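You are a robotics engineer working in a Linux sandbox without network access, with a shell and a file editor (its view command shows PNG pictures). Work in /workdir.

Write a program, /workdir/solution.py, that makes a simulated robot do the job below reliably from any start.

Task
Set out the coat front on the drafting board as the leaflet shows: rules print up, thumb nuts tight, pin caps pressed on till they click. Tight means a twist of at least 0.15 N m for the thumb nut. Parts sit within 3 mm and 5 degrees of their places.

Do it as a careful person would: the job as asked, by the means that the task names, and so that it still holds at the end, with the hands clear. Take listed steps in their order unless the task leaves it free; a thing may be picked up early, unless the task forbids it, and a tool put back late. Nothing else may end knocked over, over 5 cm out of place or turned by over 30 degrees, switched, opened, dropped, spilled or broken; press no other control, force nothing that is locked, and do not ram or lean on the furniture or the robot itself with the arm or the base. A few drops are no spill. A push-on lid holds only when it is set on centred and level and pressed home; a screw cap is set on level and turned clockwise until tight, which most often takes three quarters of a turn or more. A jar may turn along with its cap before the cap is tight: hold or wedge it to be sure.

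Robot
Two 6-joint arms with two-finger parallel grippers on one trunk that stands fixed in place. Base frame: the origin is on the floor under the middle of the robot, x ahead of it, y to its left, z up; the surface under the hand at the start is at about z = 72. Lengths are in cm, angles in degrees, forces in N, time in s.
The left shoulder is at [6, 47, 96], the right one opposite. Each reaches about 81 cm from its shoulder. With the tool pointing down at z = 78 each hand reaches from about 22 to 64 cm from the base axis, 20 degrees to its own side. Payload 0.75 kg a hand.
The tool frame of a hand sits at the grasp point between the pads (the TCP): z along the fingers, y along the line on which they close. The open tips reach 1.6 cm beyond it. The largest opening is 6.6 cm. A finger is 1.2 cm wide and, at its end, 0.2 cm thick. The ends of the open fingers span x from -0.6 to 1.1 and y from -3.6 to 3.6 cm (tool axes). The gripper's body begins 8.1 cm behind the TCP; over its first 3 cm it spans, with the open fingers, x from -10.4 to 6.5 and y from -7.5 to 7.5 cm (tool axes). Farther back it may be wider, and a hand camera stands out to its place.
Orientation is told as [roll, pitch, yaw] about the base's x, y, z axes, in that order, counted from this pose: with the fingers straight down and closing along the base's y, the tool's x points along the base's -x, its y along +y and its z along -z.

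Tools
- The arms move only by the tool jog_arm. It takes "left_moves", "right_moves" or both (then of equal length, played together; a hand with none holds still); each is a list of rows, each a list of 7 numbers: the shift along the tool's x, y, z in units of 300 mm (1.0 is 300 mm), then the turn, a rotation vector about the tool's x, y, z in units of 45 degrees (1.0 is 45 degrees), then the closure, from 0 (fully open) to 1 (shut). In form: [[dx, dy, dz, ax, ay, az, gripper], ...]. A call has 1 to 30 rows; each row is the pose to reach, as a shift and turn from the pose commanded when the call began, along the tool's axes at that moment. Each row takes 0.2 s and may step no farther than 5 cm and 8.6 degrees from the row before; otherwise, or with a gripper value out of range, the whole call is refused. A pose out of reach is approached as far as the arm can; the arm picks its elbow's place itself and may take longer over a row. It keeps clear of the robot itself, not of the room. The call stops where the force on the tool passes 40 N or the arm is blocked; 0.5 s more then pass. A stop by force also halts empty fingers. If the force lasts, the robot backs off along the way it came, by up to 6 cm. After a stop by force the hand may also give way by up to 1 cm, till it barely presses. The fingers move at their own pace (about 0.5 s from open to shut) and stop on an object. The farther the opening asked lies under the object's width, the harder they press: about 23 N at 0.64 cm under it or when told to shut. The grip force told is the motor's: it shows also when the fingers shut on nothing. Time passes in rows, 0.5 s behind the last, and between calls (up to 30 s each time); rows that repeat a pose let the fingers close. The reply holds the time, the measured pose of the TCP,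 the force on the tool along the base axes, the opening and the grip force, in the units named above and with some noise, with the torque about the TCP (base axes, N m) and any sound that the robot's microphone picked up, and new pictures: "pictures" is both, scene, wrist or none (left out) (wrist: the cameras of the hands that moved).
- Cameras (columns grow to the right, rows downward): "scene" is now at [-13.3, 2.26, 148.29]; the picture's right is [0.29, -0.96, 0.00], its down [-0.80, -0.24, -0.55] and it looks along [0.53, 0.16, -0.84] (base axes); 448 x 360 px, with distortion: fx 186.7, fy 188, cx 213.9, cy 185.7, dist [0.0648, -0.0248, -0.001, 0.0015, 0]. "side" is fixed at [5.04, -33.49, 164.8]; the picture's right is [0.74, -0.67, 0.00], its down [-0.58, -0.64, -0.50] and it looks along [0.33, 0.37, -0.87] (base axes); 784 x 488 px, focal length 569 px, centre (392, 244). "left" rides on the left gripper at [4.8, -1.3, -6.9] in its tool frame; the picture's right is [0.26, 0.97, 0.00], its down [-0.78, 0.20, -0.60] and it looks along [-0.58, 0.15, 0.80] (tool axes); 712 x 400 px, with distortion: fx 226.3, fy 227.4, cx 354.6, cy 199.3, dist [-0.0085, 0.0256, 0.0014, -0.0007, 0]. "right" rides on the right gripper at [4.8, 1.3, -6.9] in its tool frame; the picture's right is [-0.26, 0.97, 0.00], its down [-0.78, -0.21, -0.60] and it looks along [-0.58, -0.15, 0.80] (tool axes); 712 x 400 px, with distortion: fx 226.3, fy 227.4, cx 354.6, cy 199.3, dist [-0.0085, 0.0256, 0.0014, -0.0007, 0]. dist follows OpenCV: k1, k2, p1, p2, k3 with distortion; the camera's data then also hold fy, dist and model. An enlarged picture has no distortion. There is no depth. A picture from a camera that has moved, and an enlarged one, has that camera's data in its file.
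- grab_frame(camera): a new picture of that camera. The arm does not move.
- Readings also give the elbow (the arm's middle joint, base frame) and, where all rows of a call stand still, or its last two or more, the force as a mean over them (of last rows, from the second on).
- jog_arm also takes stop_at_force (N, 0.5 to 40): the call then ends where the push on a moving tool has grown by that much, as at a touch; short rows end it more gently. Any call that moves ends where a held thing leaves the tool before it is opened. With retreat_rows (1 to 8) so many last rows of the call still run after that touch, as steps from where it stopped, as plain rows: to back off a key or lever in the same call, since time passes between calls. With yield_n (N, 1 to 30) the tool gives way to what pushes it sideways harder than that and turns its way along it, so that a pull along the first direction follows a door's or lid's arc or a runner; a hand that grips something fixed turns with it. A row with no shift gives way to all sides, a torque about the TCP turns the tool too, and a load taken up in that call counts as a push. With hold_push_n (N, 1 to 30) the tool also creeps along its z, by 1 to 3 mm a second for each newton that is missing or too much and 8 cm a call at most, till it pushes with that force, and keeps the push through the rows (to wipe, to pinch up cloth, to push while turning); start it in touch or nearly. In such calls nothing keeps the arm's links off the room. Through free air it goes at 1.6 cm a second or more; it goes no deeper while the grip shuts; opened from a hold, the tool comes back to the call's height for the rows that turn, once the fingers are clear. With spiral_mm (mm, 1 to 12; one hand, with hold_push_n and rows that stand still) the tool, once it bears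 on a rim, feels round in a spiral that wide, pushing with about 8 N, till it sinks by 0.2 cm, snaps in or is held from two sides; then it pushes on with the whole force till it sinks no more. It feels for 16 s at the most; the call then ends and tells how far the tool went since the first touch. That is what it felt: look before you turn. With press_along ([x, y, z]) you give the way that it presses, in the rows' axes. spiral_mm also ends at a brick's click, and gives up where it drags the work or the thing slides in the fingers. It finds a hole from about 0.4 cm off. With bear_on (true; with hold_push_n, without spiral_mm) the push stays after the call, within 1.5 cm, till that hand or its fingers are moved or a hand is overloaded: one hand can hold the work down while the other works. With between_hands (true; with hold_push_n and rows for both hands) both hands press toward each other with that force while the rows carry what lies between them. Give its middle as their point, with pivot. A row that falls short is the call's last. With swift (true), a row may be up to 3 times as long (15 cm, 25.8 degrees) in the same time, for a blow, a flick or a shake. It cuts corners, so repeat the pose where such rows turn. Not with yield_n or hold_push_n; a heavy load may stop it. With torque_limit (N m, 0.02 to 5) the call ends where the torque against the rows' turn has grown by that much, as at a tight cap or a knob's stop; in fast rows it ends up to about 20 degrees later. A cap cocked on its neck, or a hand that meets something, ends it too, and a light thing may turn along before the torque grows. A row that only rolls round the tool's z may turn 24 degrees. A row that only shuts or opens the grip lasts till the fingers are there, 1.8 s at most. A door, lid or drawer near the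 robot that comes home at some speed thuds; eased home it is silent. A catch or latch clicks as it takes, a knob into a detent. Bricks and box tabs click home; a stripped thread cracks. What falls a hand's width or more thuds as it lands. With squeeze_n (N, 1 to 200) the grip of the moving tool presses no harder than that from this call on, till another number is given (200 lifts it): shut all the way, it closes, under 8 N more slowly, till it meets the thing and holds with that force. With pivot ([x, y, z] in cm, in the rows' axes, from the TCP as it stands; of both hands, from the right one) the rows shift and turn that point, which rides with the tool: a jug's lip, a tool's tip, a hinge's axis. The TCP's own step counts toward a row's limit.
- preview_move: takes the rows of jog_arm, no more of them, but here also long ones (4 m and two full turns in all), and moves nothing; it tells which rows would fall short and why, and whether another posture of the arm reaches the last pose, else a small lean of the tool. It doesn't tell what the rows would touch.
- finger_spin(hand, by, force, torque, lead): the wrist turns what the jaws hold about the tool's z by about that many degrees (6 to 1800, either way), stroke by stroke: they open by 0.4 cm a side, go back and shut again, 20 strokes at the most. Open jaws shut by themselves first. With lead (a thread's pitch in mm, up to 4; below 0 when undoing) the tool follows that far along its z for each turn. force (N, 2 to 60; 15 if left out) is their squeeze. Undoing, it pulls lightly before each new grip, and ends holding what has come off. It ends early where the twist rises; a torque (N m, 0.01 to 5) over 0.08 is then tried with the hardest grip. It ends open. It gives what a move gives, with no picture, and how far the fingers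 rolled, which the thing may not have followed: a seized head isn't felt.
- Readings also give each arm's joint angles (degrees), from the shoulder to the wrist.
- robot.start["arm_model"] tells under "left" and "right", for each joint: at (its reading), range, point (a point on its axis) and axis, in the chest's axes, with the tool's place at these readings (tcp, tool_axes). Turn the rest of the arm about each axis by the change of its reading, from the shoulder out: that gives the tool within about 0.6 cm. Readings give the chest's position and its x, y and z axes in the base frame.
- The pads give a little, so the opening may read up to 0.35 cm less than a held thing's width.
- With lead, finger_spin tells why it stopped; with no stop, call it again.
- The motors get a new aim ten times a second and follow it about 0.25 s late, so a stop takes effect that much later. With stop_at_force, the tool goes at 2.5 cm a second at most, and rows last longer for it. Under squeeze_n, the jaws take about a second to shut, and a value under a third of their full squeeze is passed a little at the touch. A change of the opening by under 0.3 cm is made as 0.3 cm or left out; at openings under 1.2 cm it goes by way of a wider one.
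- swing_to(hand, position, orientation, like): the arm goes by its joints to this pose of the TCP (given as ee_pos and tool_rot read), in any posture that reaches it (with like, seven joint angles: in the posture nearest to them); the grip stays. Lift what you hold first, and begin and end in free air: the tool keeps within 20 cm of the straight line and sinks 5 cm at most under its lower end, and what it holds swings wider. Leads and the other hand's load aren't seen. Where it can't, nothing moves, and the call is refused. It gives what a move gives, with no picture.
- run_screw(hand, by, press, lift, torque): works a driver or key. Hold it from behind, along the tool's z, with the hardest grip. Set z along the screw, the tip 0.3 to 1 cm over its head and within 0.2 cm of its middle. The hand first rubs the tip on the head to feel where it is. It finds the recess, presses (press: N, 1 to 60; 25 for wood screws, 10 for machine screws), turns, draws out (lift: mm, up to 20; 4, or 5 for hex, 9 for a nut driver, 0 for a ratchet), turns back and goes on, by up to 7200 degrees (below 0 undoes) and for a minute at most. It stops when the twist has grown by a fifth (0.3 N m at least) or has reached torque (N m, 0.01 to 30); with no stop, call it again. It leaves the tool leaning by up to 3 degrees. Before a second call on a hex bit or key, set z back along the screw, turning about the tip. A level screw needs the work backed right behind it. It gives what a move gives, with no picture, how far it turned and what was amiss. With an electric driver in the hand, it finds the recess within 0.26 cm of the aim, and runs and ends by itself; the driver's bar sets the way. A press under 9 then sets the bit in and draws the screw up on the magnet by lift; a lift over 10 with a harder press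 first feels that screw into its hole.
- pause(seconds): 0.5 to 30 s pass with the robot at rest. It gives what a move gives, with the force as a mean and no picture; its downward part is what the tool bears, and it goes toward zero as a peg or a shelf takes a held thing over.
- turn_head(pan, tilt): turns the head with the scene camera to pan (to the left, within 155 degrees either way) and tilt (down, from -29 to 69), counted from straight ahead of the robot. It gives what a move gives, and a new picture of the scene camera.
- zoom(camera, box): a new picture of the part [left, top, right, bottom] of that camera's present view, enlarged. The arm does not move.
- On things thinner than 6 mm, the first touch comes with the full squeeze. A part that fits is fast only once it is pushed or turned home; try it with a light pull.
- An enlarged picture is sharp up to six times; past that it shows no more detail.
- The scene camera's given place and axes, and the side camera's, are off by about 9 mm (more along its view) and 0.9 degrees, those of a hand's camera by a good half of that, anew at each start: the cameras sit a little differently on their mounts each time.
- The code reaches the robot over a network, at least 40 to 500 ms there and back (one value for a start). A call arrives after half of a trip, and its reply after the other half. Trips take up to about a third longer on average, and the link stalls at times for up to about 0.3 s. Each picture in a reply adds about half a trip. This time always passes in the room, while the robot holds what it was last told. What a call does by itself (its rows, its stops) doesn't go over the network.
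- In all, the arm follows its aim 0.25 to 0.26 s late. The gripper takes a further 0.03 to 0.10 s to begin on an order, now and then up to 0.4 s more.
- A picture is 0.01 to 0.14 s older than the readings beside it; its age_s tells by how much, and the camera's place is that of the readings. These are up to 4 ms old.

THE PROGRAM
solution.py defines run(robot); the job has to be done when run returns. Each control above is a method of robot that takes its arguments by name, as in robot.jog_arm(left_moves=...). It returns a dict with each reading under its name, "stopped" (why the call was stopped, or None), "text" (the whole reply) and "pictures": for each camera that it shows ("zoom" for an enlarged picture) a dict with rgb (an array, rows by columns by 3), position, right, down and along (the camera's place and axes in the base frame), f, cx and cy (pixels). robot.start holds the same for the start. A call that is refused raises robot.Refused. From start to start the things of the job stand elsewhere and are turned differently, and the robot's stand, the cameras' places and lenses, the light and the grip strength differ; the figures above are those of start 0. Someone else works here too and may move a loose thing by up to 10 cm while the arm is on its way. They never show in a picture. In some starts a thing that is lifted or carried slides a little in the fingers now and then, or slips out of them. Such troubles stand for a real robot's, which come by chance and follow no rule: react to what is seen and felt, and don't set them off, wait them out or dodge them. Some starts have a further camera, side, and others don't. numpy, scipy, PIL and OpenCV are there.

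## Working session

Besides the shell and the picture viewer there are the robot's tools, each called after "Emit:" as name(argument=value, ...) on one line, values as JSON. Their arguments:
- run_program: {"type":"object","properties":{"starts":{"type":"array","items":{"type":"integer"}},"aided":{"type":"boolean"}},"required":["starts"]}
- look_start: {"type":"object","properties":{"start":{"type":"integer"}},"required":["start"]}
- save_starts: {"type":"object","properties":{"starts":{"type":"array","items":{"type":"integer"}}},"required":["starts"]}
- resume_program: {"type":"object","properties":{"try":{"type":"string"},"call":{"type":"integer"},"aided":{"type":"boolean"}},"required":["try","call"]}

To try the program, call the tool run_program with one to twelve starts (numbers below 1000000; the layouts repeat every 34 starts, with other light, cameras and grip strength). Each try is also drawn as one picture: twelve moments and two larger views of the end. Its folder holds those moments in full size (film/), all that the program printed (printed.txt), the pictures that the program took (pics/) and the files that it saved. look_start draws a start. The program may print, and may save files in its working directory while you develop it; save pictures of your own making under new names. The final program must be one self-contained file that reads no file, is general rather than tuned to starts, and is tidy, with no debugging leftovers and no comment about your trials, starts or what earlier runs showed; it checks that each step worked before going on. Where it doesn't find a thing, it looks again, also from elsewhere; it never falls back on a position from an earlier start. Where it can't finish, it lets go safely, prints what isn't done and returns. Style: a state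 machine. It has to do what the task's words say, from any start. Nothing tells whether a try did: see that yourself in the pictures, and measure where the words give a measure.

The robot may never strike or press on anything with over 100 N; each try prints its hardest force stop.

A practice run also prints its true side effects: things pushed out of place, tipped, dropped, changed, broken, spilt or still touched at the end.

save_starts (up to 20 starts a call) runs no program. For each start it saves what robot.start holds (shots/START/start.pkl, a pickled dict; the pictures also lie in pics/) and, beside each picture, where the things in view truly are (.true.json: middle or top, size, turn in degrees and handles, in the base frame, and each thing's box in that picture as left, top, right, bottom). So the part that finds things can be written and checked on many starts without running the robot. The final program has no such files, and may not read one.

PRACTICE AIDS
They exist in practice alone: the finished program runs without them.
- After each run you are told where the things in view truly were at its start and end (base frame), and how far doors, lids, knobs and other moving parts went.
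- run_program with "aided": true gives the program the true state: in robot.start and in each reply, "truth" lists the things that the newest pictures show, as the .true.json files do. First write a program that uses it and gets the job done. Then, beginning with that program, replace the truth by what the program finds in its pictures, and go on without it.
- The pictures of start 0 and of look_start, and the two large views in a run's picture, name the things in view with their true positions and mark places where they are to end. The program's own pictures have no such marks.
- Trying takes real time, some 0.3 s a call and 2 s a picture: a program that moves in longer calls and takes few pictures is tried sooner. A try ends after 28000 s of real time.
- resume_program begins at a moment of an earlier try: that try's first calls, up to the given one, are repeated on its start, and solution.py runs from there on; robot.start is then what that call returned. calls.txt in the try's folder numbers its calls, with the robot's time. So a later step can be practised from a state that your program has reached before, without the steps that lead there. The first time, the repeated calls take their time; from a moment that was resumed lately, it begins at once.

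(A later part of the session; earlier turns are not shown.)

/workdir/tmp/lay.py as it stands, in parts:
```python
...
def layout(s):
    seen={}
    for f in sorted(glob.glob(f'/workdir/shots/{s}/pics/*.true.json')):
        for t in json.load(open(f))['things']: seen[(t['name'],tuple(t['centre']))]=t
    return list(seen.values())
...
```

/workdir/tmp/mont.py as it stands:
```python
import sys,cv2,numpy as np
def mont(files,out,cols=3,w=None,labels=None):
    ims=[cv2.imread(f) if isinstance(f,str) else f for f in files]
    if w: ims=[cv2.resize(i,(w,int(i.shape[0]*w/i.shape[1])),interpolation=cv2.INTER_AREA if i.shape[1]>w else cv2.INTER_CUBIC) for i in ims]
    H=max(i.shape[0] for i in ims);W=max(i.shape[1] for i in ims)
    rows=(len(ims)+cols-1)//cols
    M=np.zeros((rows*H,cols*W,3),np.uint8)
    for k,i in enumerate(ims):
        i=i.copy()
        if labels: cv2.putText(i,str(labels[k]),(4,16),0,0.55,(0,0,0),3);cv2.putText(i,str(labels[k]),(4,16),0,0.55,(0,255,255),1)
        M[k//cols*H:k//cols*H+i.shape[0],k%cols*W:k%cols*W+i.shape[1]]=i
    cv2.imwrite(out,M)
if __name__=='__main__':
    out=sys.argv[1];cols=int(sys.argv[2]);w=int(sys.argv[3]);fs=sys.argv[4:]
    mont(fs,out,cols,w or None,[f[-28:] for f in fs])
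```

```bash
cd /workdir && cat src/50_parts.py src/debug.py dev/x_base.py
```

```text
# ----------------------------------------------------------------------------
# What the parts look like. A part's frame: middle of its underside, z up
# ----------------------------------------------------------------------------

class Shape:
    """An edge model with a colour: log red and log blue over green, which sheen pales."""
    OUTLINE, CREASE, HOLE, BARE = range(4)

    def __init__(self, name, chroma, palest, levels=(0, 9)):
        self.name, self.chroma, self.palest, self.levels = name, np.array(chroma, np.float32), palest, levels

    def likeness(self, logs, slack=1.0):
        chroma, level = logs[..., ::2] - logs[..., 1:2], logs.mean(-1)
        share = np.clip(chroma @ self.chroma / (self.chroma @ self.chroma + 1e-9), self.palest, 1.5)
        off = ((chroma - share[..., None] * self.chroma) ** 2).sum(-1) + (level - np.clip(level, *self.levels)) ** 2
        spread = slack * (0.09 + 0.07 * share * np.linalg.norm(self.chroma))
        return np.exp(-0.5 * off / spread ** 2) * np.minimum(0.3 + share, 1) ** 2

    def tint(self, view, points):
        """How like the colour the picture is at those of the points that it shows."""
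        points = points[view.shows(points)]
        if not len(points):
            return 0.0
        return float(self.likeness(view.sample(view.log, view.project(points)[None]), 1.7).mean())

    def image(self, view):
        return view.log

    def score(self, profiles, at, kinds, scale):
        logs = cv2.blur(profiles, (3, 1))
        level, like = np.exp(logs), self.likeness(logs, 2.3)
        bright = level.mean(-1)
        step = np.linalg.norm(level[:, at - 2] - level[:, at + 2], axis=-1) / (bright[:, 12:-12].max(1)[:, None] + 30)
        inside, outside = np.maximum(like[:, at - 4], like[:, at - 7]), like[:, at + 5]
        member = np.minimum(inside * 3, 1)
        darker = np.clip(3 * (1 - bright[:, at + 3] / bright[:, at - 3]), 0, 1)
        gate = np.choose(kinds[:, None], [member * np.clip(1.3 - outside / (inside + 0.02), 0.2, 1),
                                          member * 0.6, member * (0.3 + 0.7 * darker), np.full(inside.shape, 0.5)])
        return step, np.clip((step - 0.04) / 0.2, 0, 1) * gate

    def fit(self, view, T, prior, reaches, anchor=None):
        fit = fit_edges(view, self, T, prior, reaches, anchor)
        fit.merit = self.merit(view, fit) if fit.seen else 0.0
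        return fit

    def best_fit(self, view, T, prior, starts=8, reaches=(6, 3, 2)):
        """The best of several fits begun around T, as far off as the prior allows."""
        random = np.random.default_rng(0)
        best = self.fit(view, T, prior, reaches)
        for jolt in random.multivariate_normal(np.zeros(6), np.linalg.inv(prior), starts):
            if best.merit < 0.9:
                best = max(best, self.fit(view, nudged(T, jolt), prior, reaches, T), key=lambda fit: fit.merit)
        return best

    def middle_of(self, T):
        return apply(T, self.middle)


class Plate(Shape):
    """A flat rule with holes."""
    height = 0.5

    def __init__(self, name, outline, spine, width, holes, *colour):
        super().__init__(name, *colour)
        self.outline, self.spine, self.width = outline, np.array(spine), width
        self.holes = np.c_[holes, np.zeros((len(holes), 2))]
        self.rim = polyline(outline, 0.3, True)
        self.bores = np.vstack([polyline(circle(hole[:2], 0.355, 12, 0, -2 * np.pi), 1, True) for hole in self.holes])
        self.radius = np.linalg.norm(outline, axis=1).max()
        cells = grid(np.arange(-15, 15, 0.13), np.arange(-5, 2, 0.13), [self.height])
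        depth = np.array([cv2.pointPolygonTest(np.float32(outline), (x, y), True) for x, y, _ in cells])
        self.surface, self.inner = cells[depth > 0], cells[depth > 0.25][::11]
        self.middle = self.surface.mean(0) - UP * self.height / 2
        self.hull = self.rim[::4, :3]
        self.straight = len(outline) == 4
        self.reversible = self.straight and abs(sum(holes)) < 0.1

    def edges(self, view, T):
        top, bottom = (view.project(apply(T, self.rim[:, :3] + z * UP)) for z in (self.height, 0))
        facing = ((apply(inv(T), view.camera[:3, 3]) - self.rim[:, :3]) * self.rim[:, 6:]).sum(1) > 0
        run = view.project(apply(T, self.rim[:, :3] + 0.01 * self.rim[:, 3:6])) - bottom
        depth = np.abs(((top - bottom) * run[:, ::-1]) @ [1, -1]) / (np.linalg.norm(run, axis=1) + 1e-9)
        deep = facing & (depth > 3)
        groups = [(self.rim[~facing], 1, self.OUTLINE), (self.rim[facing & ~deep], 0.5, self.OUTLINE),
                  (self.rim[deep], 0, self.OUTLINE), (self.rim[deep], 1, self.CREASE), (self.bores, 1, self.HOLE)]
        return visible(view, T, [(rows + np.r_[0, 0, share * self.height, np.zeros(6)], kind) for rows, share, kind in groups])

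    def merit(self, view, fit):
        """From 0 to 1: how well outline, holes and colour bear the fit out."""
        outline, holes = (fit.agrees[fit.kinds == kind] for kind in (self.OUTLINE, self.HOLE))
        fit.in_sight = len(outline) / len(self.rim)
        fit.parts = outline.sum() / (len(outline) + 2), holes.sum() / (len(holes) + 1), self.tint(view, apply(fit.T, self.inner))  #D
        return (outline.sum() / (len(outline) + 2) * min(1.0, 0.4 + 0.85 * holes.sum() / (len(holes) + 1))
                * min(1.0, 0.3 + self.tint(view, apply(fit.T, self.inner))))

    def paint(self, mask, view, T):
        for z in (0, self.height):
            fill(mask, view.project(apply(T, self.rim[:, :3] + z * UP)))

    def guesses(self, view, centre, half):
        """Poses within half of centre at which the colour matches the outline; best first."""
        scale, size = 3, int(3 * self.radius + 6)
        plan, points = likeness_plan(self, view, centre + self.height * UP, half + size / scale, scale)
        found = []
        for yaw in np.arange(0, 180 if self.straight else 360, 4) * DEG if (plan > 0.3).sum() > 30 else ():
            drawing = np.zeros((2 * size + 1, 2 * size + 1), np.float32)
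            fill(drawing, (self.outline @ rot(2, yaw)[:2, :2].T * scale)[:, ::-1] + size)
            around = cv2.dilate(drawing, np.ones((5, 5))) - drawing
            match = cv2.matchTemplate(plan, drawing / drawing.sum() - 0.8 * around / around.sum(), cv2.TM_CCORR)
            found += [(value, yaw, points[row + size, column + size]) for value, row, column in peaks(match, 2, 5)]
        result = []
        for value, yaw, point in sorted(found, key=lambda entry: -entry[0]):
            if value > 0.06 and len(result) < 4 and all(np.linalg.norm(point - T[:3, 3]) > 2.5 for T in result):
                result.append(flat(*point[:2], centre[2], yaw))
        return result

    def detect(self, view, centre, half):
        """Fits of the part within half of centre, which is at the height of what it lies on."""
        fits = []
        for guess in self.guesses(view, centre, half):
            fit = self.fit(view, guess, doubts(1.5, 0.8, 3, 8), (10, 5, 3, 2))
            if self.straight and fit.merit > 0.12:
                fit = self.slid(view, fit)
            fits.append(fit)
        return fits

    def slid(self, view, fit):
        """The best fit of a straight rule that is slid along itself, or turned end for end."""
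        steps = np.arange(-6, 6.1, 0.15)
        ring = np.c_[circle((0, 0), 0.6, 8), np.full(8, self.height)]
        end = np.abs(self.outline[0, 0])
        marks = [(hole + self.height * UP, hole + ring) for hole in self.holes]
        marks += [([side * (end + 0.45), 0, self.height], [[side * (end - 0.3), 0, self.height]]) for side in (-1, 1)]
        for T in [fit.T] + [fit.T @ flat(0, 0, 0, np.pi)] * (not self.reversible):
            contrast = np.zeros(len(steps))
            for bare, coloured in marks:
                points = apply(T, np.vstack([bare, coloured]) + steps[:, None, None] * [1, 0, 0])
                like = self.likeness(logs := view.sample(view.log, view.project(points)), 1.7)
                apart = np.minimum(np.abs(logs[:, 1:] - logs[:, :1]).max(2), 0.4)
                contrast += (like[:, 1:] * apart).mean(1) * view.shows(points[:, 0])
            for step in steps[np.argmax(contrast)], 0:
                fit = max(fit, self.fit(view, T @ flat(step, 0, 0), doubts(0.5, 0.8, 3, 3), (6, 3, 2)), key=lambda f: f.merit)
        return fit


class Round(Shape):
    """A turned part: a coloured body and what sticks out below it, each given by its profile of (radius, z)."""

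    def __init__(self, name, profiles, sides, top, bottom, *colour):
        super().__init__(name, *colour)
        self.sides = sides
        self.pieces = [np.vstack([np.c_[circle((0, 0), r, sides), np.full(sides, z)] for r, z in profile]) for profile in profiles]
        self.radius, self.base, self.height = self.pieces[0][:, 0].max(), profiles[0][0][1], profiles[0][-1][1]
        self.width, self.middle, self.holes = 2 * self.radius, UP * (self.base + self.height) / 2, np.zeros((1, 3))
        self.faces = [[(polyline(circle((0, 0), abs(r), sides)[::int(np.sign(r))], 0.14, True) + np.r_[z * UP, np.zeros(6)],
                        self.CREASE if r > 0 else self.HOLE) for r in radii] for radii, z in ((top, self.height), (bottom, 0))]
        cells = grid(*[np.arange(-1.3, 1.31, 0.13)] * 2, np.linspace(0, self.height, 21))
        bounds = np.array([point for profile in profiles[::-1] for point in profile]).T
        self.surface = cells[np.hypot(*cells.T[:2]) <= np.interp(cells[:, 2], bounds[1], bounds[0])]
        self.inner = self.middle + grid(*[[-0.45, 0, 0.45]] * 2, [-0.2, 0.2]) * self.radius
        self.hull = np.vstack(self.pieces)[::sides // 4]

    def hulls(self, view, T):
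        for piece in self.pieces:
            pixels = view.project(apply(T, piece)).astype(np.float32)
            order = cv2.convexHull(pixels, returnPoints=False).ravel()
            yield piece[order], pixels[order]

    def edges(self, view, T):
        hulls, groups = list(self.hulls(view, T)), []
        eye = apply(inv(T), view.camera[:3, 3])[2]
        in_front = 0 if eye > self.base else len(hulls) - 1

        def depth_in(hull, rows):
            return np.array([cv2.pointPolygonTest(hull[1], tuple(u), True) for u in view.project(apply(T, rows[:, :3]))])

        for k, (corners, _) in enumerate(hulls):
            steps = np.roll(corners, -1, 0) - corners
            ends = np.cumsum(np.linalg.norm(steps, axis=1))
            marks = np.arange(0.07, ends[-1], 0.14)
            at = np.searchsorted(ends, marks)
            along = steps[at] / np.linalg.norm(steps[at], axis=1, keepdims=True)
            points = corners[at] + steps[at] - along * (ends[at] - marks)[:, None]
            rows = np.c_[points, along, points - corners.mean(0)]
            if k != in_front:
                rows = rows[depth_in(hulls[in_front], rows) < -1.5]
            groups.append((rows, self.BARE if k else self.OUTLINE))
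        if not -1 < eye < self.height + 1:
            groups += [(rows[depth_in(hulls[0], rows) > 3], kind) for rows, kind in self.faces[int(eye < 0)]]
        return visible(view, T, groups)

    def merit(self, view, fit):
        """From 0 to 1: how well outline, other edges and colour bear the fit out."""
        outline, others = fit.agrees[fit.kinds == self.OUTLINE], fit.agrees[fit.kinds != self.OUTLINE]
        fit.in_sight = view.shows(apply(fit.T, self.hull)).mean()
        fit.parts = outline.sum() / (len(outline) + 2), (others.sum() + 3) / (len(others) + 4), self.tint(view, apply(fit.T, self.inner))  #D
        return (outline.sum() / (len(outline) + 2) * min(1.0, 0.6 + 0.5 * (others.sum() + 3) / (len(others) + 4))
                * min(1.0, 0.3 + self.tint(view, apply(fit.T, self.inner))))

    def paint(self, mask, view, T):
        for _, pixels in self.hulls(view, T):
            fill(mask, pixels)

    def spots(self, view, centre, half):
        """Middles of round patches of the colour within half of centre; best first."""
        scale = 5
        plan, points = likeness_plan(self, view, centre + self.middle, half, scale)
        blob = cv2.GaussianBlur(plan, (0, 0), 0.55 * self.radius * scale) - cv2.GaussianBlur(plan, (0, 0), 1.5 * self.radius * scale)
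        return [points[row, column] for value, row, column in peaks(blob, 12, int(1.6 * self.radius * scale)) if value > 0.07]

    def attitudes(self, view, middle, reaches, spread=0.8):
        """Fits of the part around a middle: upright, upside down and lying in every direction."""
        turns = [np.eye(3), rot(0, np.pi)] + [rot(2, yaw) @ rot(1, np.pi / 2) for yaw in np.arange(12) * 30 * DEG]
        for k, R in enumerate(turns):
            T = pose(R, middle - R @ self.middle)
            lever = twists_about(T[:3, 3], np.eye(3), middle)
            yield self.fit(view, T, lever.T @ doubts(spread, spread, 2 if k < 2 else 10, 15) @ lever, reaches)

    def detect(self, view, centre, half):
        """Fits of the part within half of centre, which is at the height of what it lies on."""
        fits = []
        for spot in self.spots(view, centre, half):
            tried = []
            for fit in self.attitudes(view, spot, (5, 3, 2)):
                tried.append(fit)
                if not 0.25 < tried[0].merit < 0.8:
                    break
            fits.append(max(tried, key=lambda fit: fit.merit + 0.05 * fit.T[2, 2]))
        return fits


def doubts(level, height, tilt, yaw):
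    """Information matrix of a pose that is known to within so many cm and degrees."""
    return np.diag(np.array([level, level, height, tilt * DEG, tilt * DEG, yaw * DEG]) ** -2.0)


def visible(view, T, groups):
    """Edge points in sight as fit_edges takes them, from groups of (rows, kind)."""
    rows = np.vstack([group for group, _ in groups])
    kinds = np.concatenate([np.full(len(group), kind) for group, kind in groups])
    seen = view.shows(apply(T, rows[:, :3]), 0.08)
    return rows[seen, :3], rows[seen, 3:6], rows[seen, 6:], kinds[seen]


def fill(mask, pixels):
    cv2.fillPoly(mask, [np.round(np.clip(pixels, -3000, 3000) * 16).astype(np.int32)], 1, shift=4)


def peaks(image, count, apart):
    image = image.copy()
    for _ in range(count):
        row, column = np.unravel_index(image.argmax(), image.shape)
        yield image[row, column], row, column
        cv2.circle(image, (int(column), int(row)), apart, -1, -1)


def likeness_plan(shape, view, centre, half, scale):
    """Seen from above, how like the shape's colour each point is; 0 where it is out of sight."""
    logs, points = view.plan(view.log, centre, half, scale)
    coarse = points[::3, ::3]
    seen = view.shows(coarse.reshape(-1, 3), 0.3).reshape(coarse.shape[:2]).astype(np.float32)
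    return (shape.likeness(logs) * cv2.resize(seen, logs.shape[:2])).astype(np.float32), points


def armhole(*colour):
    t = np.linspace(0, 1, 60)[:, None]
    spine = (1 - t) ** 3 * [-5.7, 0] + 3 * t * (1 - t) * ((1 - t) * [-2.17, -6.9] + t * [2.73, -1.15]) + t ** 3 * [5.7, 0]
    mask = np.zeros((700, 1600), np.uint8)
    for centre, radius in [(point, 0.7) for point in spine] + [(spine[0], 1.05), (spine[-1], 1.05)]:
        cv2.circle(mask, tuple(np.round((centre + [8, 5]) * 100).astype(int).tolist()), round(radius * 100), 1, -1)
    contour = cv2.findContours(mask, cv2.RETR_EXTERNAL, cv2.CHAIN_APPROX_NONE)[0][0]
    outline = cv2.approxPolyDP(contour, 1.6, True)[::-1, 0] / 100 - [8, 5]
    return Plate('armhole template', outline, spine[10:51:4], 1.4, [-5.7, 5.7], *colour)


def rule(name, length, holes, *colour):
    spine = [(x, 0) for x in np.linspace(-0.36, 0.36, 12) * length]
    return Plate(name, rectangle((0, 0), length, 2.0), spine, 2.0, holes, *colour)


LONG = rule('long rule', 28.8, [-13, -7.6, 1.6, 13], (0.59, -0.70), 0.65)
TOP_RULE = rule('top rule', 16.2, [-6.5, -0.4, 6.5], (0, 0), 1, (5.2, 9))
CHEST_RULE = rule('chest rule', 16.2, [-6.5, 6.5], (0.85, -0.11), 0.4)
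WAIST_RULE = rule('waist rule', 16.2, [-6.5, 6.5], (-0.42, 0.36), 0.4)
POCKET_RULE = rule('pocket rule', 16.2, [-6.5, 6.5], (0.09, -0.85), 0.3)
LAPEL = rule('lapel rule', 23.9, [-10.74, 10.74], (-0.6, -0.48), 0.6)
ARMHOLE = armhole((0.36, 0.62), 0.25)
NUT = Round('thumb nut', [[(1.3, 0.5), (1.3, 1.5)], [(0.6, 0), (0.6, 0.5)]], 12, [1.3, -0.33], [-0.33], (0.27, -1.15), 0.5)
CAP = Round('pin cap', [[(0.8, 0), (0.8, 1.5), (0.773, 1.6), (0.7, 1.673), (0.6, 1.7)]], 32, [], [-0.33], (0, 0), 1, (3.0, 4.6))
PEG = Round('button peg', [[(0.8, 1.2), (0.8, 2.75), (0.767, 2.875), (0.675, 2.967), (0.55, 3.0)],
                           [(0.26, 0), (0.4, 0.1), (0.4, 1.2)]], 32, [], [], (0.45, 0.2), 0.22)

import pickle, time, os, traceback
np.set_printoptions(precision=2, suppress=True, linewidth=200)
_OUT = open('out.txt', 'a') if not os.environ.get('OFFLINE') else None
_MOVES = []
_N = [0]
def log(*a):
    print(*a, file=_OUT, flush=True)
def tw(d): return np.r_[d[:3] * 10, d[3:] / DEG]
def trace_move(arm, before, goal, terms, moved, free):
    _MOVES.append((arm.name, before, goal, arm.q, arm.command, terms, moved, free, arm.reply['time'], arm.force, arm.slack.x.copy()))
def dump(name, obj):
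    pickle.dump(obj, open(name, 'wb'))
def keep(view, tag, *fits, **extra):
    view.marks = [f.marks for f in fits + (getattr(view, 'board_fit', None),) if hasattr(f, 'marks')]
    _N[0] += 1
    os.makedirs('v', exist_ok=True)
    d = {k: v for k, v in view.__dict__.items() if k in ('focal', 'centre', 'dist', 'told', 'camera', 'tool', 'opening', 'q', 'mount', 'marks')}
    d['png'] = cv2.imencode('.png', view.rgb[..., ::-1])[1]
    d.update(extra)
    dump('v/%04d_%s.pkl' % (_N[0], tag), d)
    return _N[0]
def load(f):
    d = pickle.load(open(f, 'rb'))
    v = View.__new__(View)
    v.__dict__.update(d)
    v.rgb = np.ascontiguousarray(cv2.imdecode(d['png'], 1)[..., ::-1])
    v.log = np.log(v.rgb.astype(np.float32) + 12)
    return v
def drawn(v, z=1):
    im = cv2.resize(v.rgb[..., ::-1], None, fx=z, fy=z, interpolation=cv2.INTER_CUBIC)
    for u, ok in getattr(v, 'marks', []):
        for a, g in zip(u, ok):
            a = np.clip((a + .5) * z - .5, -50, 5000)
            cv2.circle(im, (int(round(a[0] * 16)), int(round(a[1] * 16))), 14, (255, 255, 0) if g else (0, 0, 255), -1, cv2.LINE_AA, 4)
    return im
class Counted:
    def __init__(self, robot):
        self._robot, self.start, self.Refused, self.n, self.last = robot, robot.start, robot.Refused, 0, robot.start
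    def __getattr__(self, name):
        def call(**a):
            self.n += 1
            try: r = getattr(self._robot, name)(**a)
            except self.Refused as e:
                log('REFUSED', name, e); raise
            if 'left_joint angles' in r: self.last = {k: r.get(k) for k in ('time', 'left_joint angles', 'right_joint angles')}
            t = r['text']
            _TEXT.write('#%d %s %s\n%s\n' % (self.n, name, {k: (len(v), np.round(v[-1], 4).tolist()) if k.endswith('_moves') else v for k, v in a.items()}, t)); _TEXT.flush()
            return r
        return call
_TEXT = open('text.txt', 'a') if not os.environ.get('OFFLINE') else None
def _key(r): return np.r_[r['time'], r['left_joint angles'], r['right_joint angles']]
def checkpoint(robot, state, tag=''):
    names = {id(v): k for k, v in globals().items() if isinstance(v, (type, Shape))}
    class P(pickle.Pickler):
        def persistent_id(self, o): return 'robot' if o is robot else ('drop' if isinstance(o, View) else names.get(id(o)))
    os.makedirs('ck', exist_ok=True)
    with open('ck/%05d.pkl' % robot.n, 'wb') as f: P(f).dump(state)
    with open('ck/index.txt', 'a') as f: print(robot.n, *_key(robot.last), file=f)
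    log('== checkpoint call', robot.n, 't', robot.last['time'], tag)
def restore(robot):
    import glob
    if robot.start['time'] < 1: return None
    best = (9e9,)
    for f in glob.glob('/workdir/runs/*/ck/index.txt'):
        for row in np.loadtxt(f, ndmin=2):
            best = min(best, (np.abs(row[1:] - _key(robot.start)).sum(), f, int(row[0])))
    log('restore', best)
    robot.n = best[2]
    return unpickle(best[1].replace('index.txt', '%05d.pkl' % best[2]), robot)
def unpickle(path, robot=None):
    class U(pickle.Unpickler):
        def persistent_load(self, k): return robot if k == 'robot' else None if k == 'drop' else globals()[k]
    return U(open(path, 'rb')).load()
def prepare(robot):
    state = restore(robot)
    if state: return state
    board = Board()
    arms = {n: Arm(robot, n, board) for n in ('left', 'right')}
    for a in arms.values(): a.swing(parked(a))
    assert find_board(robot, board)
    things = true_things(robot, board)
    for a in arms.values():
        a.read(robot.pause(seconds=.5))
        calibrate(a)
        a.move(raised(a.tool, 8), parked(a))
    state = dict(board=board, L=arms['left'], R=arms['right'], things=things)
    checkpoint(robot, state, 'calibrated')
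    return state
def parked(a): return pose(tool_down(0), (30, 50 * a.side, 100))
def zoomed(arm, view, point, radius):
    u = view.project(point)
    r = max(radius * view.focal[0] / apply(inv(view.camera), point)[2], 33)
    lo, hi = np.maximum(u - r * np.array([1.3, 1]), 0), np.minimum(u + r * np.array([1.3, 1]), [712, 400])
    z = View(arm.robot.zoom(camera=arm.name, box=[int(x) for x in np.r_[lo, hi]])['pictures']['zoom'])
    z.q, z.opening, z.mount = view.q, view.opening, view.mount
    arm.place_view(z)
    return z
def aim(arm, point, yaw, tilt, dist):
    R = tool_down(yaw * DEG, tilt * DEG)
    return pose(R, point - R @ (np.array([4.8, -1.3 * arm.side, -6.9]) + dist * np.array([-0.3, 0.08 * arm.side, 0.95])))
def true_things(robot, board):
    st = robot.start['truth'] + robot.grab_frame(camera='scene')['truth']
    seen = {}
    for t in st: seen[(t['name'], tuple(np.round(t['centre'])))] = t
    b = [t for t in seen.values() if t['name'] == 'drafting board'][0]
    E = board.T @ inv(flat(*b['centre'][:2], BOARD_Z, b['yaw'] * DEG))
    return [(t['name'], E @ flat(*t['centre'], t['yaw'] * DEG), t['tilt']) for t in seen.values()]

def find(things, name, k=0): return [T for n, T, _ in things if n == name][k]
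def hold_at(x, z, yaw, tilt):
    R = tool_down(yaw * DEG, tilt * DEG)
    low = (gripper_points(2) @ R.T)[:12, 2].min()
    return pose(R, np.array([x, 0, z - low]) - TIP * R[:, 2] * [1, 1, 0])
def status(a, tag, *more):
    log(tag, 't', a.reply['time'], 'tcp', a.tool[:3, 3], 'F', a.force, 'Tq', a.reply[a.name + '_ft_torque'], 'open', a.opening, 'grip', a.reply[a.name + '_grasp_force'], a.reply['stopped'], *more)
def refit(a, shape, P, tag, prior=stiffness(.5, 3), reaches=(12, 6, 3, 2), zoom=False):
    v = a.look()
    if zoom: v = a.enlarge(v, apply(P, [0, 0, shape.middle]), 2.0); reaches = (40, 20, 10, 5, 3, 2)
    f = fit_edges(v, shape, P, prior, reaches)
    log(keep(v, tag), tag, f.seen, '%.2f' % f.share, 'moved', tw(twist_between(P, f.T)), 'at', f.T[:3, 3])
    return f.T, v
def in_hand(a, shape, H, tag, zoom=False):
    a.board.covers.append((shape, a.tool @ inv(H)))
    v = a.look(); bf = v.board_fit
    a.board.covers.pop()
    f = best_fit(v, shape, v.tool @ inv(H), np.r_[.2, .2, .15, 2 * DEG, 2 * DEG, (10 if shape is NUT else 2) * DEG], 16)
    s0 = f.share
    if zoom:
        w = a.enlarge(v, apply(f.T, [0, 0, shape.middle]), 1.8)
        f = fit_edges(w, shape, w.tool @ inv(v.tool) @ f.T, stiffness(.2, 3), (8, 4, 3, 2)); v = w
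    H2 = inv(f.T) @ v.tool
    log(keep(v, tag), tag, f.seen, '%.2f %.2f' % (s0, f.share), 'hold change', tw(twist_between(H, H2)), 'board', bf.seen, bf.agreeing, tw(twist_between(a.board.T, bf.T)))
    return H2
def pick(a, shape, P, H, width):
    a.set_opening(width + 1.4)
    a.move(raised(P @ H, 12), dwell=1, pictures='wrist')
    P, _ = refit(a, shape, P, 'far', np.diag(np.r_[1, 1, .3, DEG, DEG, 5 * DEG] ** -2.))
    a.move(raised(P @ H, 3), dwell=1, pictures='wrist')
    P, _ = refit(a, shape, P, 'near', np.diag(np.r_[1, 1, .2, DEG, DEG, 5 * DEG] ** -2.))
    a.move(P @ H, pace=1.5); a.settle(P @ H, 0.1, 1, 3); status(a, 'down', tw(twist_between(P @ H, a.tool)))
    a.set_opening(0); a.wait(3); status(a, 'shut', tw(twist_between(P @ H, a.tool)))
    H = inv(P) @ a.tool
    a.move(raised(a.tool, 5), pace=2, pictures='wrist'); status(a, 'lifted')
    return in_hand(a, shape, H, 'lifted', isinstance(shape, Round))
def best_hold(a, P, G, xs, yaws, tilts, z):
    best = None
    for x in xs:
        for yaw in yaws:
            for tilt in tilts:
                H = hold_at(x, z, yaw, tilt)
                q, span = inverse(a.shoulder, np.array([P @ H, raised(P @ H, 6), G @ H, raised(G @ H, 4)]))
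                c = abs(tilt) + 2 * abs(x - 2 * np.cos(yaw * DEG) * -1) + .05 * np.abs(q[:, 5] / DEG).max()
                if comfortable(q, span, 59).all() and (best is None or c < best[0]): best = (c, x, yaw, tilt, span, H)
    log('hold', best and best[:5])
    return best and best[-1]
def put_rule(a, shape, G, H, top):
    a.move(raised(G, top + 2.5) @ H, raised(G, top + .4) @ H, dwell=1, pictures='wrist')
    H = in_hand(a, shape, H, 'over')
    a.settle(raised(G, top + .3) @ H); a.wait(pictures='wrist')
    H = in_hand(a, shape, H, 'settled')
    status(a, 'start', tw(twist_between(G, a.tool @ inv(H))))
    a.move(raised(G, -.5) @ H, pace=.3, touching=True, dwell=1, pictures='wrist'); status(a, 'down', tw(twist_between(G, a.tool @ inv(H))))
    H2 = in_hand(a, shape, H, 'down')
    a.set_opening(3.2); a.wait(3); a.move(raised(a.tool, 8), pace=2, pictures='wrist')
    a.board.covers.append((shape, G))
    refit(a, shape, G, 'placed', np.diag(np.r_[.05, .05, .3, 1 * DEG, 1 * DEG, .2 * DEG] ** -2.))
def truth_of(a, name, near):
    t = [t for t in a.robot.grab_frame(camera=a.name)['truth'] if t['name'] == name]
    return t and (lambda t: (t['centre'], t['yaw'], t['tilt']))(min(t, key=lambda t: np.linalg.norm(np.array(t['centre']) - near)))
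def extra(r): return {k: v for k, v in r.items() if not any(s in k for s in ('left', 'right', 'chest', 'text', 'truth', 'time', 'head', 'pictures')) and v is not None}
def put_round(a, shape, G, H, yaw):
    def goal(z):
        Z = inv(H); Z = flat(0, 0, 0, yaw - heading(-H[:2, 0]))
        return raised(G, z) @ Z @ H
    a.move(goal(4), goal(.6), dwell=1, pictures='wrist')
    H = in_hand(a, shape, H, 'over', True)
    a.settle(goal(.25), .05); a.wait(pictures='wrist')
    H = in_hand(a, shape, H, 'settled', True); a.settle(goal(.25), .06); status(a, 'start', (a.tool @ inv(H))[:3, 3] - G[:3, 3])
    return H, goal(0)
def lower(a, shape, G, H, entry, caught, zoom=False):
    keys = shape.holes if isinstance(shape, Plate) else np.zeros((1, 3))
    def miss(z): return apply(a.tool @ inv(H), keys) - apply(raised(G, z), keys)
    a.move(raised(G, entry + 2.5) @ H, raised(G, entry + .4) @ H, dwell=1, pictures='wrist')
    H = in_hand(a, shape, H, 'over', zoom)
    if zoom:
        P = a.tool @ inv(H); G = flat(*G[:3, 3], heading(P[:2, 0]))
    for k in range(10):
        m = miss(entry + .25)
        if np.linalg.norm(m[:, :2], axis=1).max() < .05 + .005 * k and np.abs(m[:, 2].mean()) < .15: break
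        a.move(raised(G, entry + .25) @ H, pace=1.)
    log('hover', k, m * 10)
    for z in np.r_[np.arange(entry, -.2, -.25), -.3]:
        a.move(raised(G, z) @ H, pace=1., touching=True); m = miss(z)
        log('  z %.2f' % z, m.mean(0) * 10, 'worst %.2f' % (np.linalg.norm(m[:, :2], axis=1).max() * 10), a.force, a.reply.get('heard'))
        if m[:, 2].mean() > .6: break
    return G, H
def put_rule2(a, shape, G, H, entry):
    G, H = lower(a, shape, G, H, entry, 0)
    a.wait(pictures='wrist'); in_hand(a, shape, H, 'down')
    a.set_opening(3.2); a.wait(3); a.move(raised(a.tool, 8), pace=2, pictures='wrist')
    a.board.covers.append((shape, G))
    refit(a, shape, G, 'placed', np.diag(np.r_[.05, .05, .3, 1 * DEG, 1 * DEG, .2 * DEG] ** -2.))
```

View /workdir/start0/pics/000_scene.png

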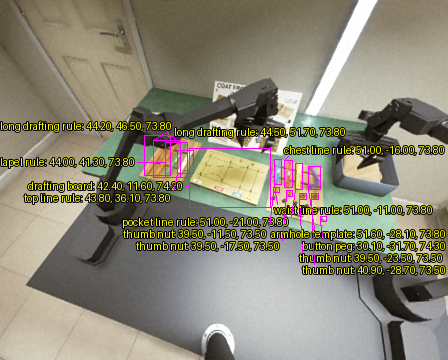

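View /workdir/start0/pics/000_side.png

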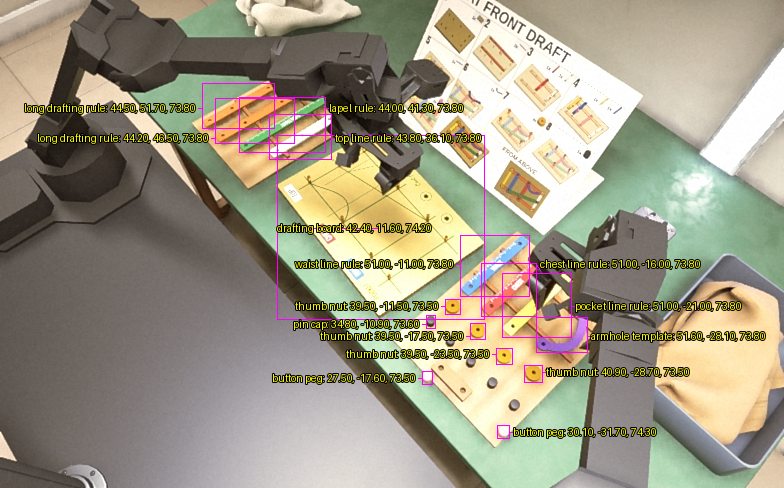

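```bash
cd /workdir && ls dev tmp runs shots | head -150; cat tmp/lay.py; cat tmp/d1.py; cat tmp/v2.py
```

```text
dev:
base0.py
base1.py
fr0.py
kin0.py
lib.py
trk0.py
x1.py
x2.py
x3.py
x4.py
x5.py
x6.py
x7.py
x8.py
x_base.py
x_survey.py

runs:
002_start1
004_start0
005_start0
006_start11
007_start0
007_start7
008_start7
009_start7
010_start1
011_start15
012_start0
012_start7
013_start11
013_start19
013_start2
013_start21
013_start28
013_start3
013_start4
013_start8
014_start0
014_start2
014_start3
015_start0
015_start2
016_start0
017_start0
018_start0
019_start0
020_start0
021_start0
022_start0
023_start0
024_start0
025_start0

shots:
0
1
10
11
12
13
14
15
16
17
18
19
2
20
21
22
23
24
25
26
27
28
29
3
30
31
32
33
4
5
6
7
8
9

tmp:
007_start0.pkl
007_start7.pkl
R.pkl
a.py
a.txt
board_rect.png
col.pkl
d1.py
f1.py
f2.py
lay.py
left_rect.png
m1.png
m2.png
mont.py
mosaic11.png
p1.py
p2.py
plot.py
poly.npy
r2.py
rect.py
right_rect.png
s1.py
s2.py
s3.py
sub.py
truth.py
v1.py
v2.py
import json,glob,numpy as np
def layout(s):
    seen={}
    for f in sorted(glob.glob(f'/workdir/shots/{s}/pics/*.true.json')):
        for t in json.load(open(f))['things']: seen[(t['name'],tuple(t['centre']))]=t
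    return list(seen.values())
def need(p,side,z=77,lim=59.):
    d=np.hypot(p[0]-6,p[1]-47*side)
    for th in range(0,91):
        t=np.radians(th)
        if np.hypot(d-20*np.sin(t),z+20*np.cos(t)-96)<=lim: return th
    return 99
if __name__=='__main__':
  P=[(x,y) for x in (13.5,2.1,-7.1,-12.5) for y in (6.5,-6.5)]+[(13.5,-.4),(-2.5,-9.8),(-8.8,-9.8)]
  print('        topS*  topF*  chS    chF    waS    waF    poS*   poF*   topM   peg1   peg2')
  for s in range(34):
    b=[t for t in layout(s) if t['name']=='drafting board'][0]
    a=np.radians(b['yaw']);R=np.array([[np.cos(a),-np.sin(a)],[np.sin(a),np.cos(a)]])
    W=np.array(P)@R.T+b['centre'][:2]
    print('%2d %4d'%(s,b['yaw']),' '.join('%2d/%2d '%(need(w,1),need(w,-1)) for w in W),' max',max(min(need(w,1),need(w,-1)) for w in W))
import sys,glob,os
os.environ['OFFLINE']='1'
sys.path[:0]=['dev','tmp']
from lib import *
SH={'long drafting rule':LONG,'top line rule':TOP_RULE,'chest line rule':CHEST_RULE,'waist line rule':WAIST_RULE,'pocket line rule':POCKET_RULE,'lapel rule':LAPEL,'armhole template':ARMHOLE,'thumb nut':NUT,'pin cap':CAP,'button peg':PEG}
R=[];tt={}
for f in sorted(glob.glob('runs/013_start*/v/*survey*')):
    v=load(f)
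    if v.camera[2,3]<95 and 'all' not in sys.argv: continue
    c=np.array([v.camera[0,3]+8,v.camera[1,3],0])
    for n,sh in SH.items():
        t=time.time()
        fits=sh.detect(v,c+UP*(73.6 if isinstance(sh,Plate) else 72.8),18); tt[n]=tt.get(n,0)+time.time()-t
        tr=[(T,tilt) for m,T,tilt in v.things if m==n]
        for x in fits:
            if x.merit<.1: continue
            m=apply(x.T,(sh.hull.max(0)+sh.hull.min(0))/2*[1,1,0]+[0,0,sh.height/2])
            d,T,tilt=min([(np.linalg.norm(T[:2,3]-m[:2]),T,tilt) for T,tilt in tr]+[(99,np.eye(4),0)],key=lambda e:e[0])
            R.append((n,f[9:].replace('/v/',' ')[:13],d,x.merit,x.in_sight,x.parts,m,wrap(heading(x.T[:2,0])-heading(T[:2,0]))/DEG,np.arccos(np.clip(x.T[2,2],-1,1))/DEG,tilt))
pickle.dump(R,open('tmp/R.pkl','wb')); print({k:round(t,1) for k,t in tt.items()})
for n in SH:
    r=[x for x in R if x[0]==n]
    print(n,'\n true ',' '.join('%.2f/%.1f'%(x[3],x[4]) for x in sorted(r,key=lambda x:x[3]) if x[2]<1.5)[:200],'\n false',' '.join('%.2f/%.1f(%d)'%(x[3],x[4],x[2]) for x in sorted(r,key=lambda x:-x[3]) if x[2]>=1.5)[:170])
import sys,glob,os
os.environ['OFFLINE']='1'
sys.path[:0]=['dev','tmp']
from lib import *
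from mont import mont
fs=[f for p in sys.argv[3:] for f in sorted(glob.glob(p))]
mont([drawn(load(f)) for f in fs],'tmp/m1.png',int(sys.argv[1]),int(sys.argv[2]) or None,[f[5:8]+f[14:].replace('/v/',' ')[:-4] for f in fs])
```

```bash
cd /workdir && python3 - <<'E'
import sys; sys.path.insert(0,'tmp')
from lay import *
import collections
ext=collections.defaultdict(list)
for s in range(34):
    L=layout(s)
    b=[t for t in L if t['name']=='drafting board'][0]
    print(s,'board',b['centre'][:2],b['yaw'],'n',len(L), collections.Counter(t['name'] for t in L).most_common(3))
    for t in L: ext[t['name']].append(list(t['centre'])+[t['centre'][0]-b['centre'][0],t['centre'][1]-b['centre'][1],t['yaw']])
for n,v in ext.items():
    v=np.array(v); print(n,len(v),v.min(0).round(1),v.max(0).round(1))
E
```

```text
0 board [42.4, 11.6] 85.0 n 16 [('thumb nut', 4), ('long drafting rule', 2), ('button peg', 2)]
1 board [52.5, 11.8] -88.0 n 16 [('thumb nut', 4), ('long drafting rule', 2), ('button peg', 2)]
2 board [43.7, 12.3] -6.0 n 16 [('thumb nut', 4), ('long drafting rule', 2), ('button peg', 2)]
3 board [45.5, 16.7] -96.0 n 16 [('thumb nut', 4), ('long drafting rule', 2), ('button peg', 2)]
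4 board [55.8, 11.7] 84.0 n 16 [('thumb nut', 4), ('long drafting rule', 2), ('button peg', 2)]
5 board [44.1, 8.0] -175.0 n 16 [('thumb nut', 4), ('long drafting rule', 2), ('button peg', 2)]
6 board [39.0, 17.8] -92.0 n 16 [('thumb nut', 4), ('long drafting rule', 2), ('button peg', 2)]
7 board [40.6, 21.6] -90.0 n 16 [('thumb nut', 4), ('long drafting rule', 2), ('button peg', 2)]
8 board [48.9, 22.7] -2.0 n 16 [('thumb nut', 4), ('long drafting rule', 2), ('button peg', 2)]
9 board [48.4, 16.6] 4.0 n 16 [('thumb nut', 4), ('long drafting rule', 2), ('button peg', 2)]
10 board [46.4, 22.4] -91.0 n 16 [('thumb nut', 4), ('long drafting rule', 2), ('button peg', 2)]
11 board [44.1, 10.8] -178.0 n 16 [('thumb nut', 4), ('long drafting rule', 2), ('button peg', 2)]
12 board [47.9, 14.7] 7.0 n 16 [('thumb nut', 4), ('long drafting rule', 2), ('button peg', 2)]
13 board [39.1, 22.5] -88.0 n 16 [('thumb nut', 4), ('long drafting rule', 2), ('button peg', 2)]
14 board [42.1, 11.2] -91.0 n 16 [('thumb nut', 4), ('long drafting rule', 2), ('button peg', 2)]
15 board [44.0, 12.9] -94.0 n 16 [('thumb nut', 4), ('long drafting rule', 2), ('button peg', 2)]
16 board [47.0, 22.5] -95.0 n 16 [('thumb nut', 4), ('long drafting rule', 2), ('button peg', 2)]
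17 board [41.0, 21.5] -93.0 n 16 [('thumb nut', 4), ('long drafting rule', 2), ('button peg', 2)]
18 board [40.8, 11.7] -90.0 n 16 [('thumb nut', 4), ('long drafting rule', 2), ('button peg', 2)]
19 board [52.3, 6.2] -91.0 n 16 [('thumb nut', 4), ('long drafting rule', 2), ('button peg', 2)]
20 board [39.7, 12.5] -88.0 n 16 [('thumb nut', 4), ('long drafting rule', 2), ('button peg', 2)]
21 board [38.4, 20.3] -88.0 n 16 [('thumb nut', 4), ('long drafting rule', 2), ('button peg', 2)]
22 board [48.0, 22.9] -93.0 n 16 [('thumb nut', 4), ('long drafting rule', 2), ('button peg', 2)]
23 board [41.9, 11.7] -85.0 n 16 [('thumb nut', 4), ('long drafting rule', 2), ('button peg', 2)]
24 board [44.4, 20.6] -88.0 n 16 [('thumb nut', 4), ('long drafting rule', 2), ('button peg', 2)]
25 board [43.8, 17.1] -2.0 n 16 [('thumb nut', 4), ('long drafting rule', 2), ('button peg', 2)]
26 board [40.2, 21.7] -97.0 n 16 [('thumb nut', 4), ('long drafting rule', 2), ('button peg', 2)]
27 board [47.0, 13.4] -90.0 n 16 [('thumb nut', 4), ('long drafting rule', 2), ('button peg', 2)]
28 board [42.8, 16.5] -91.0 n 16 [('thumb nut', 4), ('long drafting rule', 2), ('button peg', 2)]
29 board [40.5, 10.8] 87.0 n 16 [('thumb nut', 4), ('long drafting rule', 2), ('button peg', 2)]
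30 board [44.9, 20.4] -90.0 n 16 [('thumb nut', 4), ('long drafting rule', 2), ('button peg', 2)]
31 board [41.5, 20.8] -90.0 n 16 [('thumb nut', 4), ('long drafting rule', 2), ('button peg', 2)]
32 board [42.6, 6.2] 177.0 n 16 [('thumb nut', 4), ('long drafting rule', 2), ('button peg', 2)]
33 board [53.2, 12.9] -90.0 n 16 [('thumb nut', 4), ('long drafting rule', 2), ('button peg', 2)]
drafting board 34 [  38.4    6.2   74.2    0.     0.  -178. ] [ 55.8  22.9  74.2   0.    0.  177. ]
long drafting rule 68 [ 39.2  41.   73.8  -4.6  28.4 -10. ] [55.3 61.7 73.8  6.5 42.1 11. ]
top line rule 34 [ 39.5  30.6  73.8  -4.5  18.  -10. ] [54.5 46.1 73.8  6.6 26.8 11. ]
chest line rule 34 [ 46.  -21.   73.8   3.5 -33.1  -2. ] [ 61.   -6.   73.8  12.6 -24.    1. ]
waist line rule 34 [ 46.  -16.   73.8   3.5 -28.1  -2. ] [ 61.   -1.   73.8  12.6 -19.    1. ]
pocket line rule 34 [ 46.  -26.   73.8   3.5 -38.1  -2. ] [ 61.  -11.   73.8  12.6 -29.    1. ]
lapel rule 34 [ 39.4  35.8  73.8  -4.5  23.2 -10. ] [54.7 51.3 73.8  6.5 31.9 11. ]
armhole template 34 [ 46.6 -33.1  73.8   4.1 -45.2  -2. ] [ 61.6 -18.1  73.8  13.2 -36.1   1. ]
button peg 68 [  25.7  -42.2   72.8  -19.5  -52.2 -177. ] [ 50.3   2.   74.3   4.5 -20.4 178. ]
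thumb nut 136 [  33.9  -34.5   73.5   -8.   -46.5 -175. ] [ 49.5  -1.5  73.5   1.9 -19.5 160. ]
pin cap 34 [ 29.8 -15.9  73.6 -12.7 -28.   -4. ] [ 45.6   0.5  73.6  -3.6 -18.9 121. ]
```

```bash
cd /workdir && cat dev/x_survey.py; cat tmp/mont.py; ls shots/4/pics; python3 tmp/lay.py
```

```text
def true_things(robot, board):
    st = robot.start['truth'] + robot.grab_frame(camera='scene')['truth']
    seen = {}
    for t in st: seen[(t['name'], tuple(np.round(t['centre'])))] = t
    b = [t for t in seen.values() if t['name'] == 'drafting board'][0]
    E = board.T @ inv(flat(*b['centre'][:2], BOARD_Z, b['yaw'] * DEG))
    return [(t['name'], E @ flat(*t['centre'], t['yaw'] * DEG), t['tilt']) for t in seen.values()]

def run(robot):
    board = Board()
    arms = {n: Arm(robot, n, board) for n in ('left', 'right')}
    L, R = arms['left'], arms['right']
    park = {a.name: pose(tool_down(0), (30, 50 * a.side, 100)) for a in arms.values()}
    for a in arms.values(): a.swing(park[a.name])
    assert find_board(robot, board)
    things = true_things(robot, board)
    at = {n: T[:3, 3] for n, T, _ in things}
    for a in (R, L):
        a.read(robot.pause(seconds=.5))
        calibrate(a)
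        bx = board.T[0, 3]
        if a is R:
            cx, cy = at['chest line rule'][:2]
            spots = [(cx - 19, cy - 2, 92, 0, 0), (cx - 4, cy - 3, 92, 0, 0), (cx - 11, cy - 4, 80, 0, 0), (cx - 2, cy + 3, 81, 0, 15), (cx - 1, cy - 9, 83, 0, 0)]
            spots += [(T[0, 3] + 2, T[1, 3], 80, yaw, 0) for n, T, _ in things if n == 'button peg' for yaw in (10, 100)]
        else:
            cx, cy = at['lapel rule'][:2]
            spots = [(cx - 3, cy + 2, 94, 0, 0), (cx, cy + 8, 81, 0, 0), (cx, cy - 3, 81, 0, 0), (bx - 3, 20, 82, -30, 0)]
        for x, y, z, yaw, tilt in spots:
            G = pose(tool_down(yaw * DEG, tilt * DEG), (max(x, 29), y, z))
            a.move(G, pictures='wrist')
            v = a.look()
            n = keep(v, 'survey_' + a.name, things=things, board=board.T)
            log(n, 'fit', v.board_fit.seen, v.board_fit.agreeing, tw(twist_between(board.T, v.board_fit.T)), a.reply['time'])
        a.move(raised(a.tool, 8), park[a.name])
    dump('moves.pkl', _MOVES); dump('cal.pkl', (board.T, things, {n: a.calibration.__dict__ for n, a in arms.items()}))
import sys,cv2,numpy as np
def mont(files,out,cols=3,w=None,labels=None):
    ims=[cv2.imread(f) if isinstance(f,str) else f for f in files]
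    if w: ims=[cv2.resize(i,(w,int(i.shape[0]*w/i.shape[1])),interpolation=cv2.INTER_AREA if i.shape[1]>w else cv2.INTER_CUBIC) for i in ims]
    H=max(i.shape[0] for i in ims);W=max(i.shape[1] for i in ims)
    rows=(len(ims)+cols-1)//cols
    M=np.zeros((rows*H,cols*W,3),np.uint8)
    for k,i in enumerate(ims):
        i=i.copy()
        if labels: cv2.putText(i,str(labels[k]),(4,16),0,0.55,(0,0,0),3);cv2.putText(i,str(labels[k]),(4,16),0,0.55,(0,255,255),1)
        M[k//cols*H:k//cols*H+i.shape[0],k%cols*W:k%cols*W+i.shape[1]]=i
    cv2.imwrite(out,M)
if __name__=='__main__':
    out=sys.argv[1];cols=int(sys.argv[2]);w=int(sys.argv[3]);fs=sys.argv[4:]
    mont(fs,out,cols,w or None,[f[-28:] for f in fs])
000_left.json
000_left.png
000_left.true.json
000_right.json
000_right.png
000_right.true.json
000_scene.json
000_scene.png
000_scene.true.json
000_side.json
000_side.png
000_side.true.json
        topS*  topF*  chS    chF    waS    waF    poS*   poF*   topM   peg1   peg2
 0   85  0/99   0/99   0/28   0/50   0/ 3   4/22   0/ 0  15/ 9   0/99   4/41  15/23   max 15
 1  -88 42/35  13/ 5  17/99   0/31   2/99   0/99   0/99   0/99  25/18   0/38   0/69   max 35
 2   -6  2/99  21/42   0/99   0/20   0/48   0/ 7   0/41   0/ 2  11/99   0/ 5   0/ 0   max 21
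 3  -96 12/23   0/ 3   0/66   0/35   0/99   0/99   0/99   0/99   0/12   0/49   0/99   max 12
 4   84  0/99   9/99   0/58  21/99   2/26  35/59  12/12  47/39   0/99  37/99  50/68   max 50
 5 -175  0/ 0   0/18   0/ 5   0/37  15/25   0/69  26/39   1/99   0/ 2   0/65   0/99   max 26
 6  -92  0/16   0/ 0   0/50   0/28   0/99   0/99   0/99   0/99   0/ 5   0/40   0/99   max 0
 7  -90  0/30   0/ 9   0/99   0/42   0/99   0/99   0/99   0/99   0/18   0/58   0/99   max 0
 8   -2  2/99  16/99   0/99   0/99   0/99   0/45   0/99   0/36   8/99   0/42   0/31   max 16
 9    4  3/99  24/99   0/99   0/45   0/99   0/24   0/58   0/15  13/99   0/25   0/13   max 24
10  -91  4/45   0/19   0/99   0/59   0/99   0/99   0/99   0/99   0/29   0/99   0/99   max 4
11 -178  0/ 0   0/28   0/11   0/48  10/30   0/99  21/44   0/99   0/11   0/99   0/99   max 21
12    7  2/99  25/99   0/99   1/39   0/59   0/18   0/44   0/ 8  13/99   0/20   0/ 7   max 25
13  -88  0/31   0/ 9   0/99   0/43   0/99   0/99   0/99   0/99   0/18   0/58   0/99   max 0
14  -91 18/ 8   0/ 0   0/35   0/14   0/99   0/41   0/99   0/99   5/ 0   0/22   0/42   max 8
15  -94 17/13   0/ 0   0/44   0/22   0/99   0/54   0/99   0/99   3/ 1   0/31   0/57   max 13
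16  -95  4/43   0/20   0/99   0/65   0/99   0/99   0/99   0/99   0/29   0/99   0/99   max 4
17  -93  0/28   0/ 9   0/99   0/44   0/99   0/99   0/99   0/99   0/17   0/62   0/99   max 0
18  -90 15/ 7   0/ 0   0/34   0/13   0/99   0/40   0/99   0/73   3/ 0   0/21   0/41   max 7
19  -91 61/20  24/ 0  28/47   0/17  11/99   0/43   4/99   0/99  37/ 5   0/23   0/42   max 28
20  -88 11/ 8   0/ 0   0/35   0/13   0/99   0/40   0/99   0/72   0/ 0   0/21   0/41   max 8
21  -88  0/24   0/ 3   0/65   0/34   0/99   0/99   0/99   0/99   0/12   0/46   0/99   max 0
22  -93  6/49   0/23   0/99   0/99   0/99   0/99   0/99   0/99   0/33   0/99   0/99   max 6
23  -85 18/13   0/ 0   0/39   0/13   0/99   0/39   0/99   0/64   6/ 0   0/20   0/39   max 13
24  -88  4/37   0/12   0/99   0/44   0/99   0/99   0/99   0/99   0/22   0/59   0/99   max 4
25   -2  0/99  12/73   0/99   0/34   0/99   0/19   0/59   0/13   3/99   0/17   0/ 8   max 12
26  -97  0/24   0/ 9   0/99   0/45   0/99   0/99   0/99   0/99   0/15   0/70   0/99   max 0
27  -90 24/23   0/ 0   2/57   0/26   0/99   0/62   0/99   0/99  10/ 9   0/35   0/63   max 23
28  -91  8/21   0/ 0   0/56   0/29   0/99   0/99   0/99   0/99   0/ 8   0/39   0/99   max 8
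29   87  0/99   0/99   0/22   0/43   0/ 0   2/17   0/ 0  13/ 5   0/99   1/35  13/19   max 13
30  -90  5/36   0/12   0/99   0/45   0/99   0/99   0/99   0/99   0/22   0/61   0/99   max 5
31  -90  0/29   0/ 8   0/99   0/41   0/99   0/99   0/99   0/99   0/17   0/55   0/99   max 0
32  177  0/ 0   0/17   0/ 0   0/31  16/13   0/50  28/24   5/99   0/ 1   0/52   0/99   max 24
33  -90 41/38  11/ 8  17/99   0/37   4/99   0/99   0/99   0/99  23/21   0/45   0/99   max 38
```

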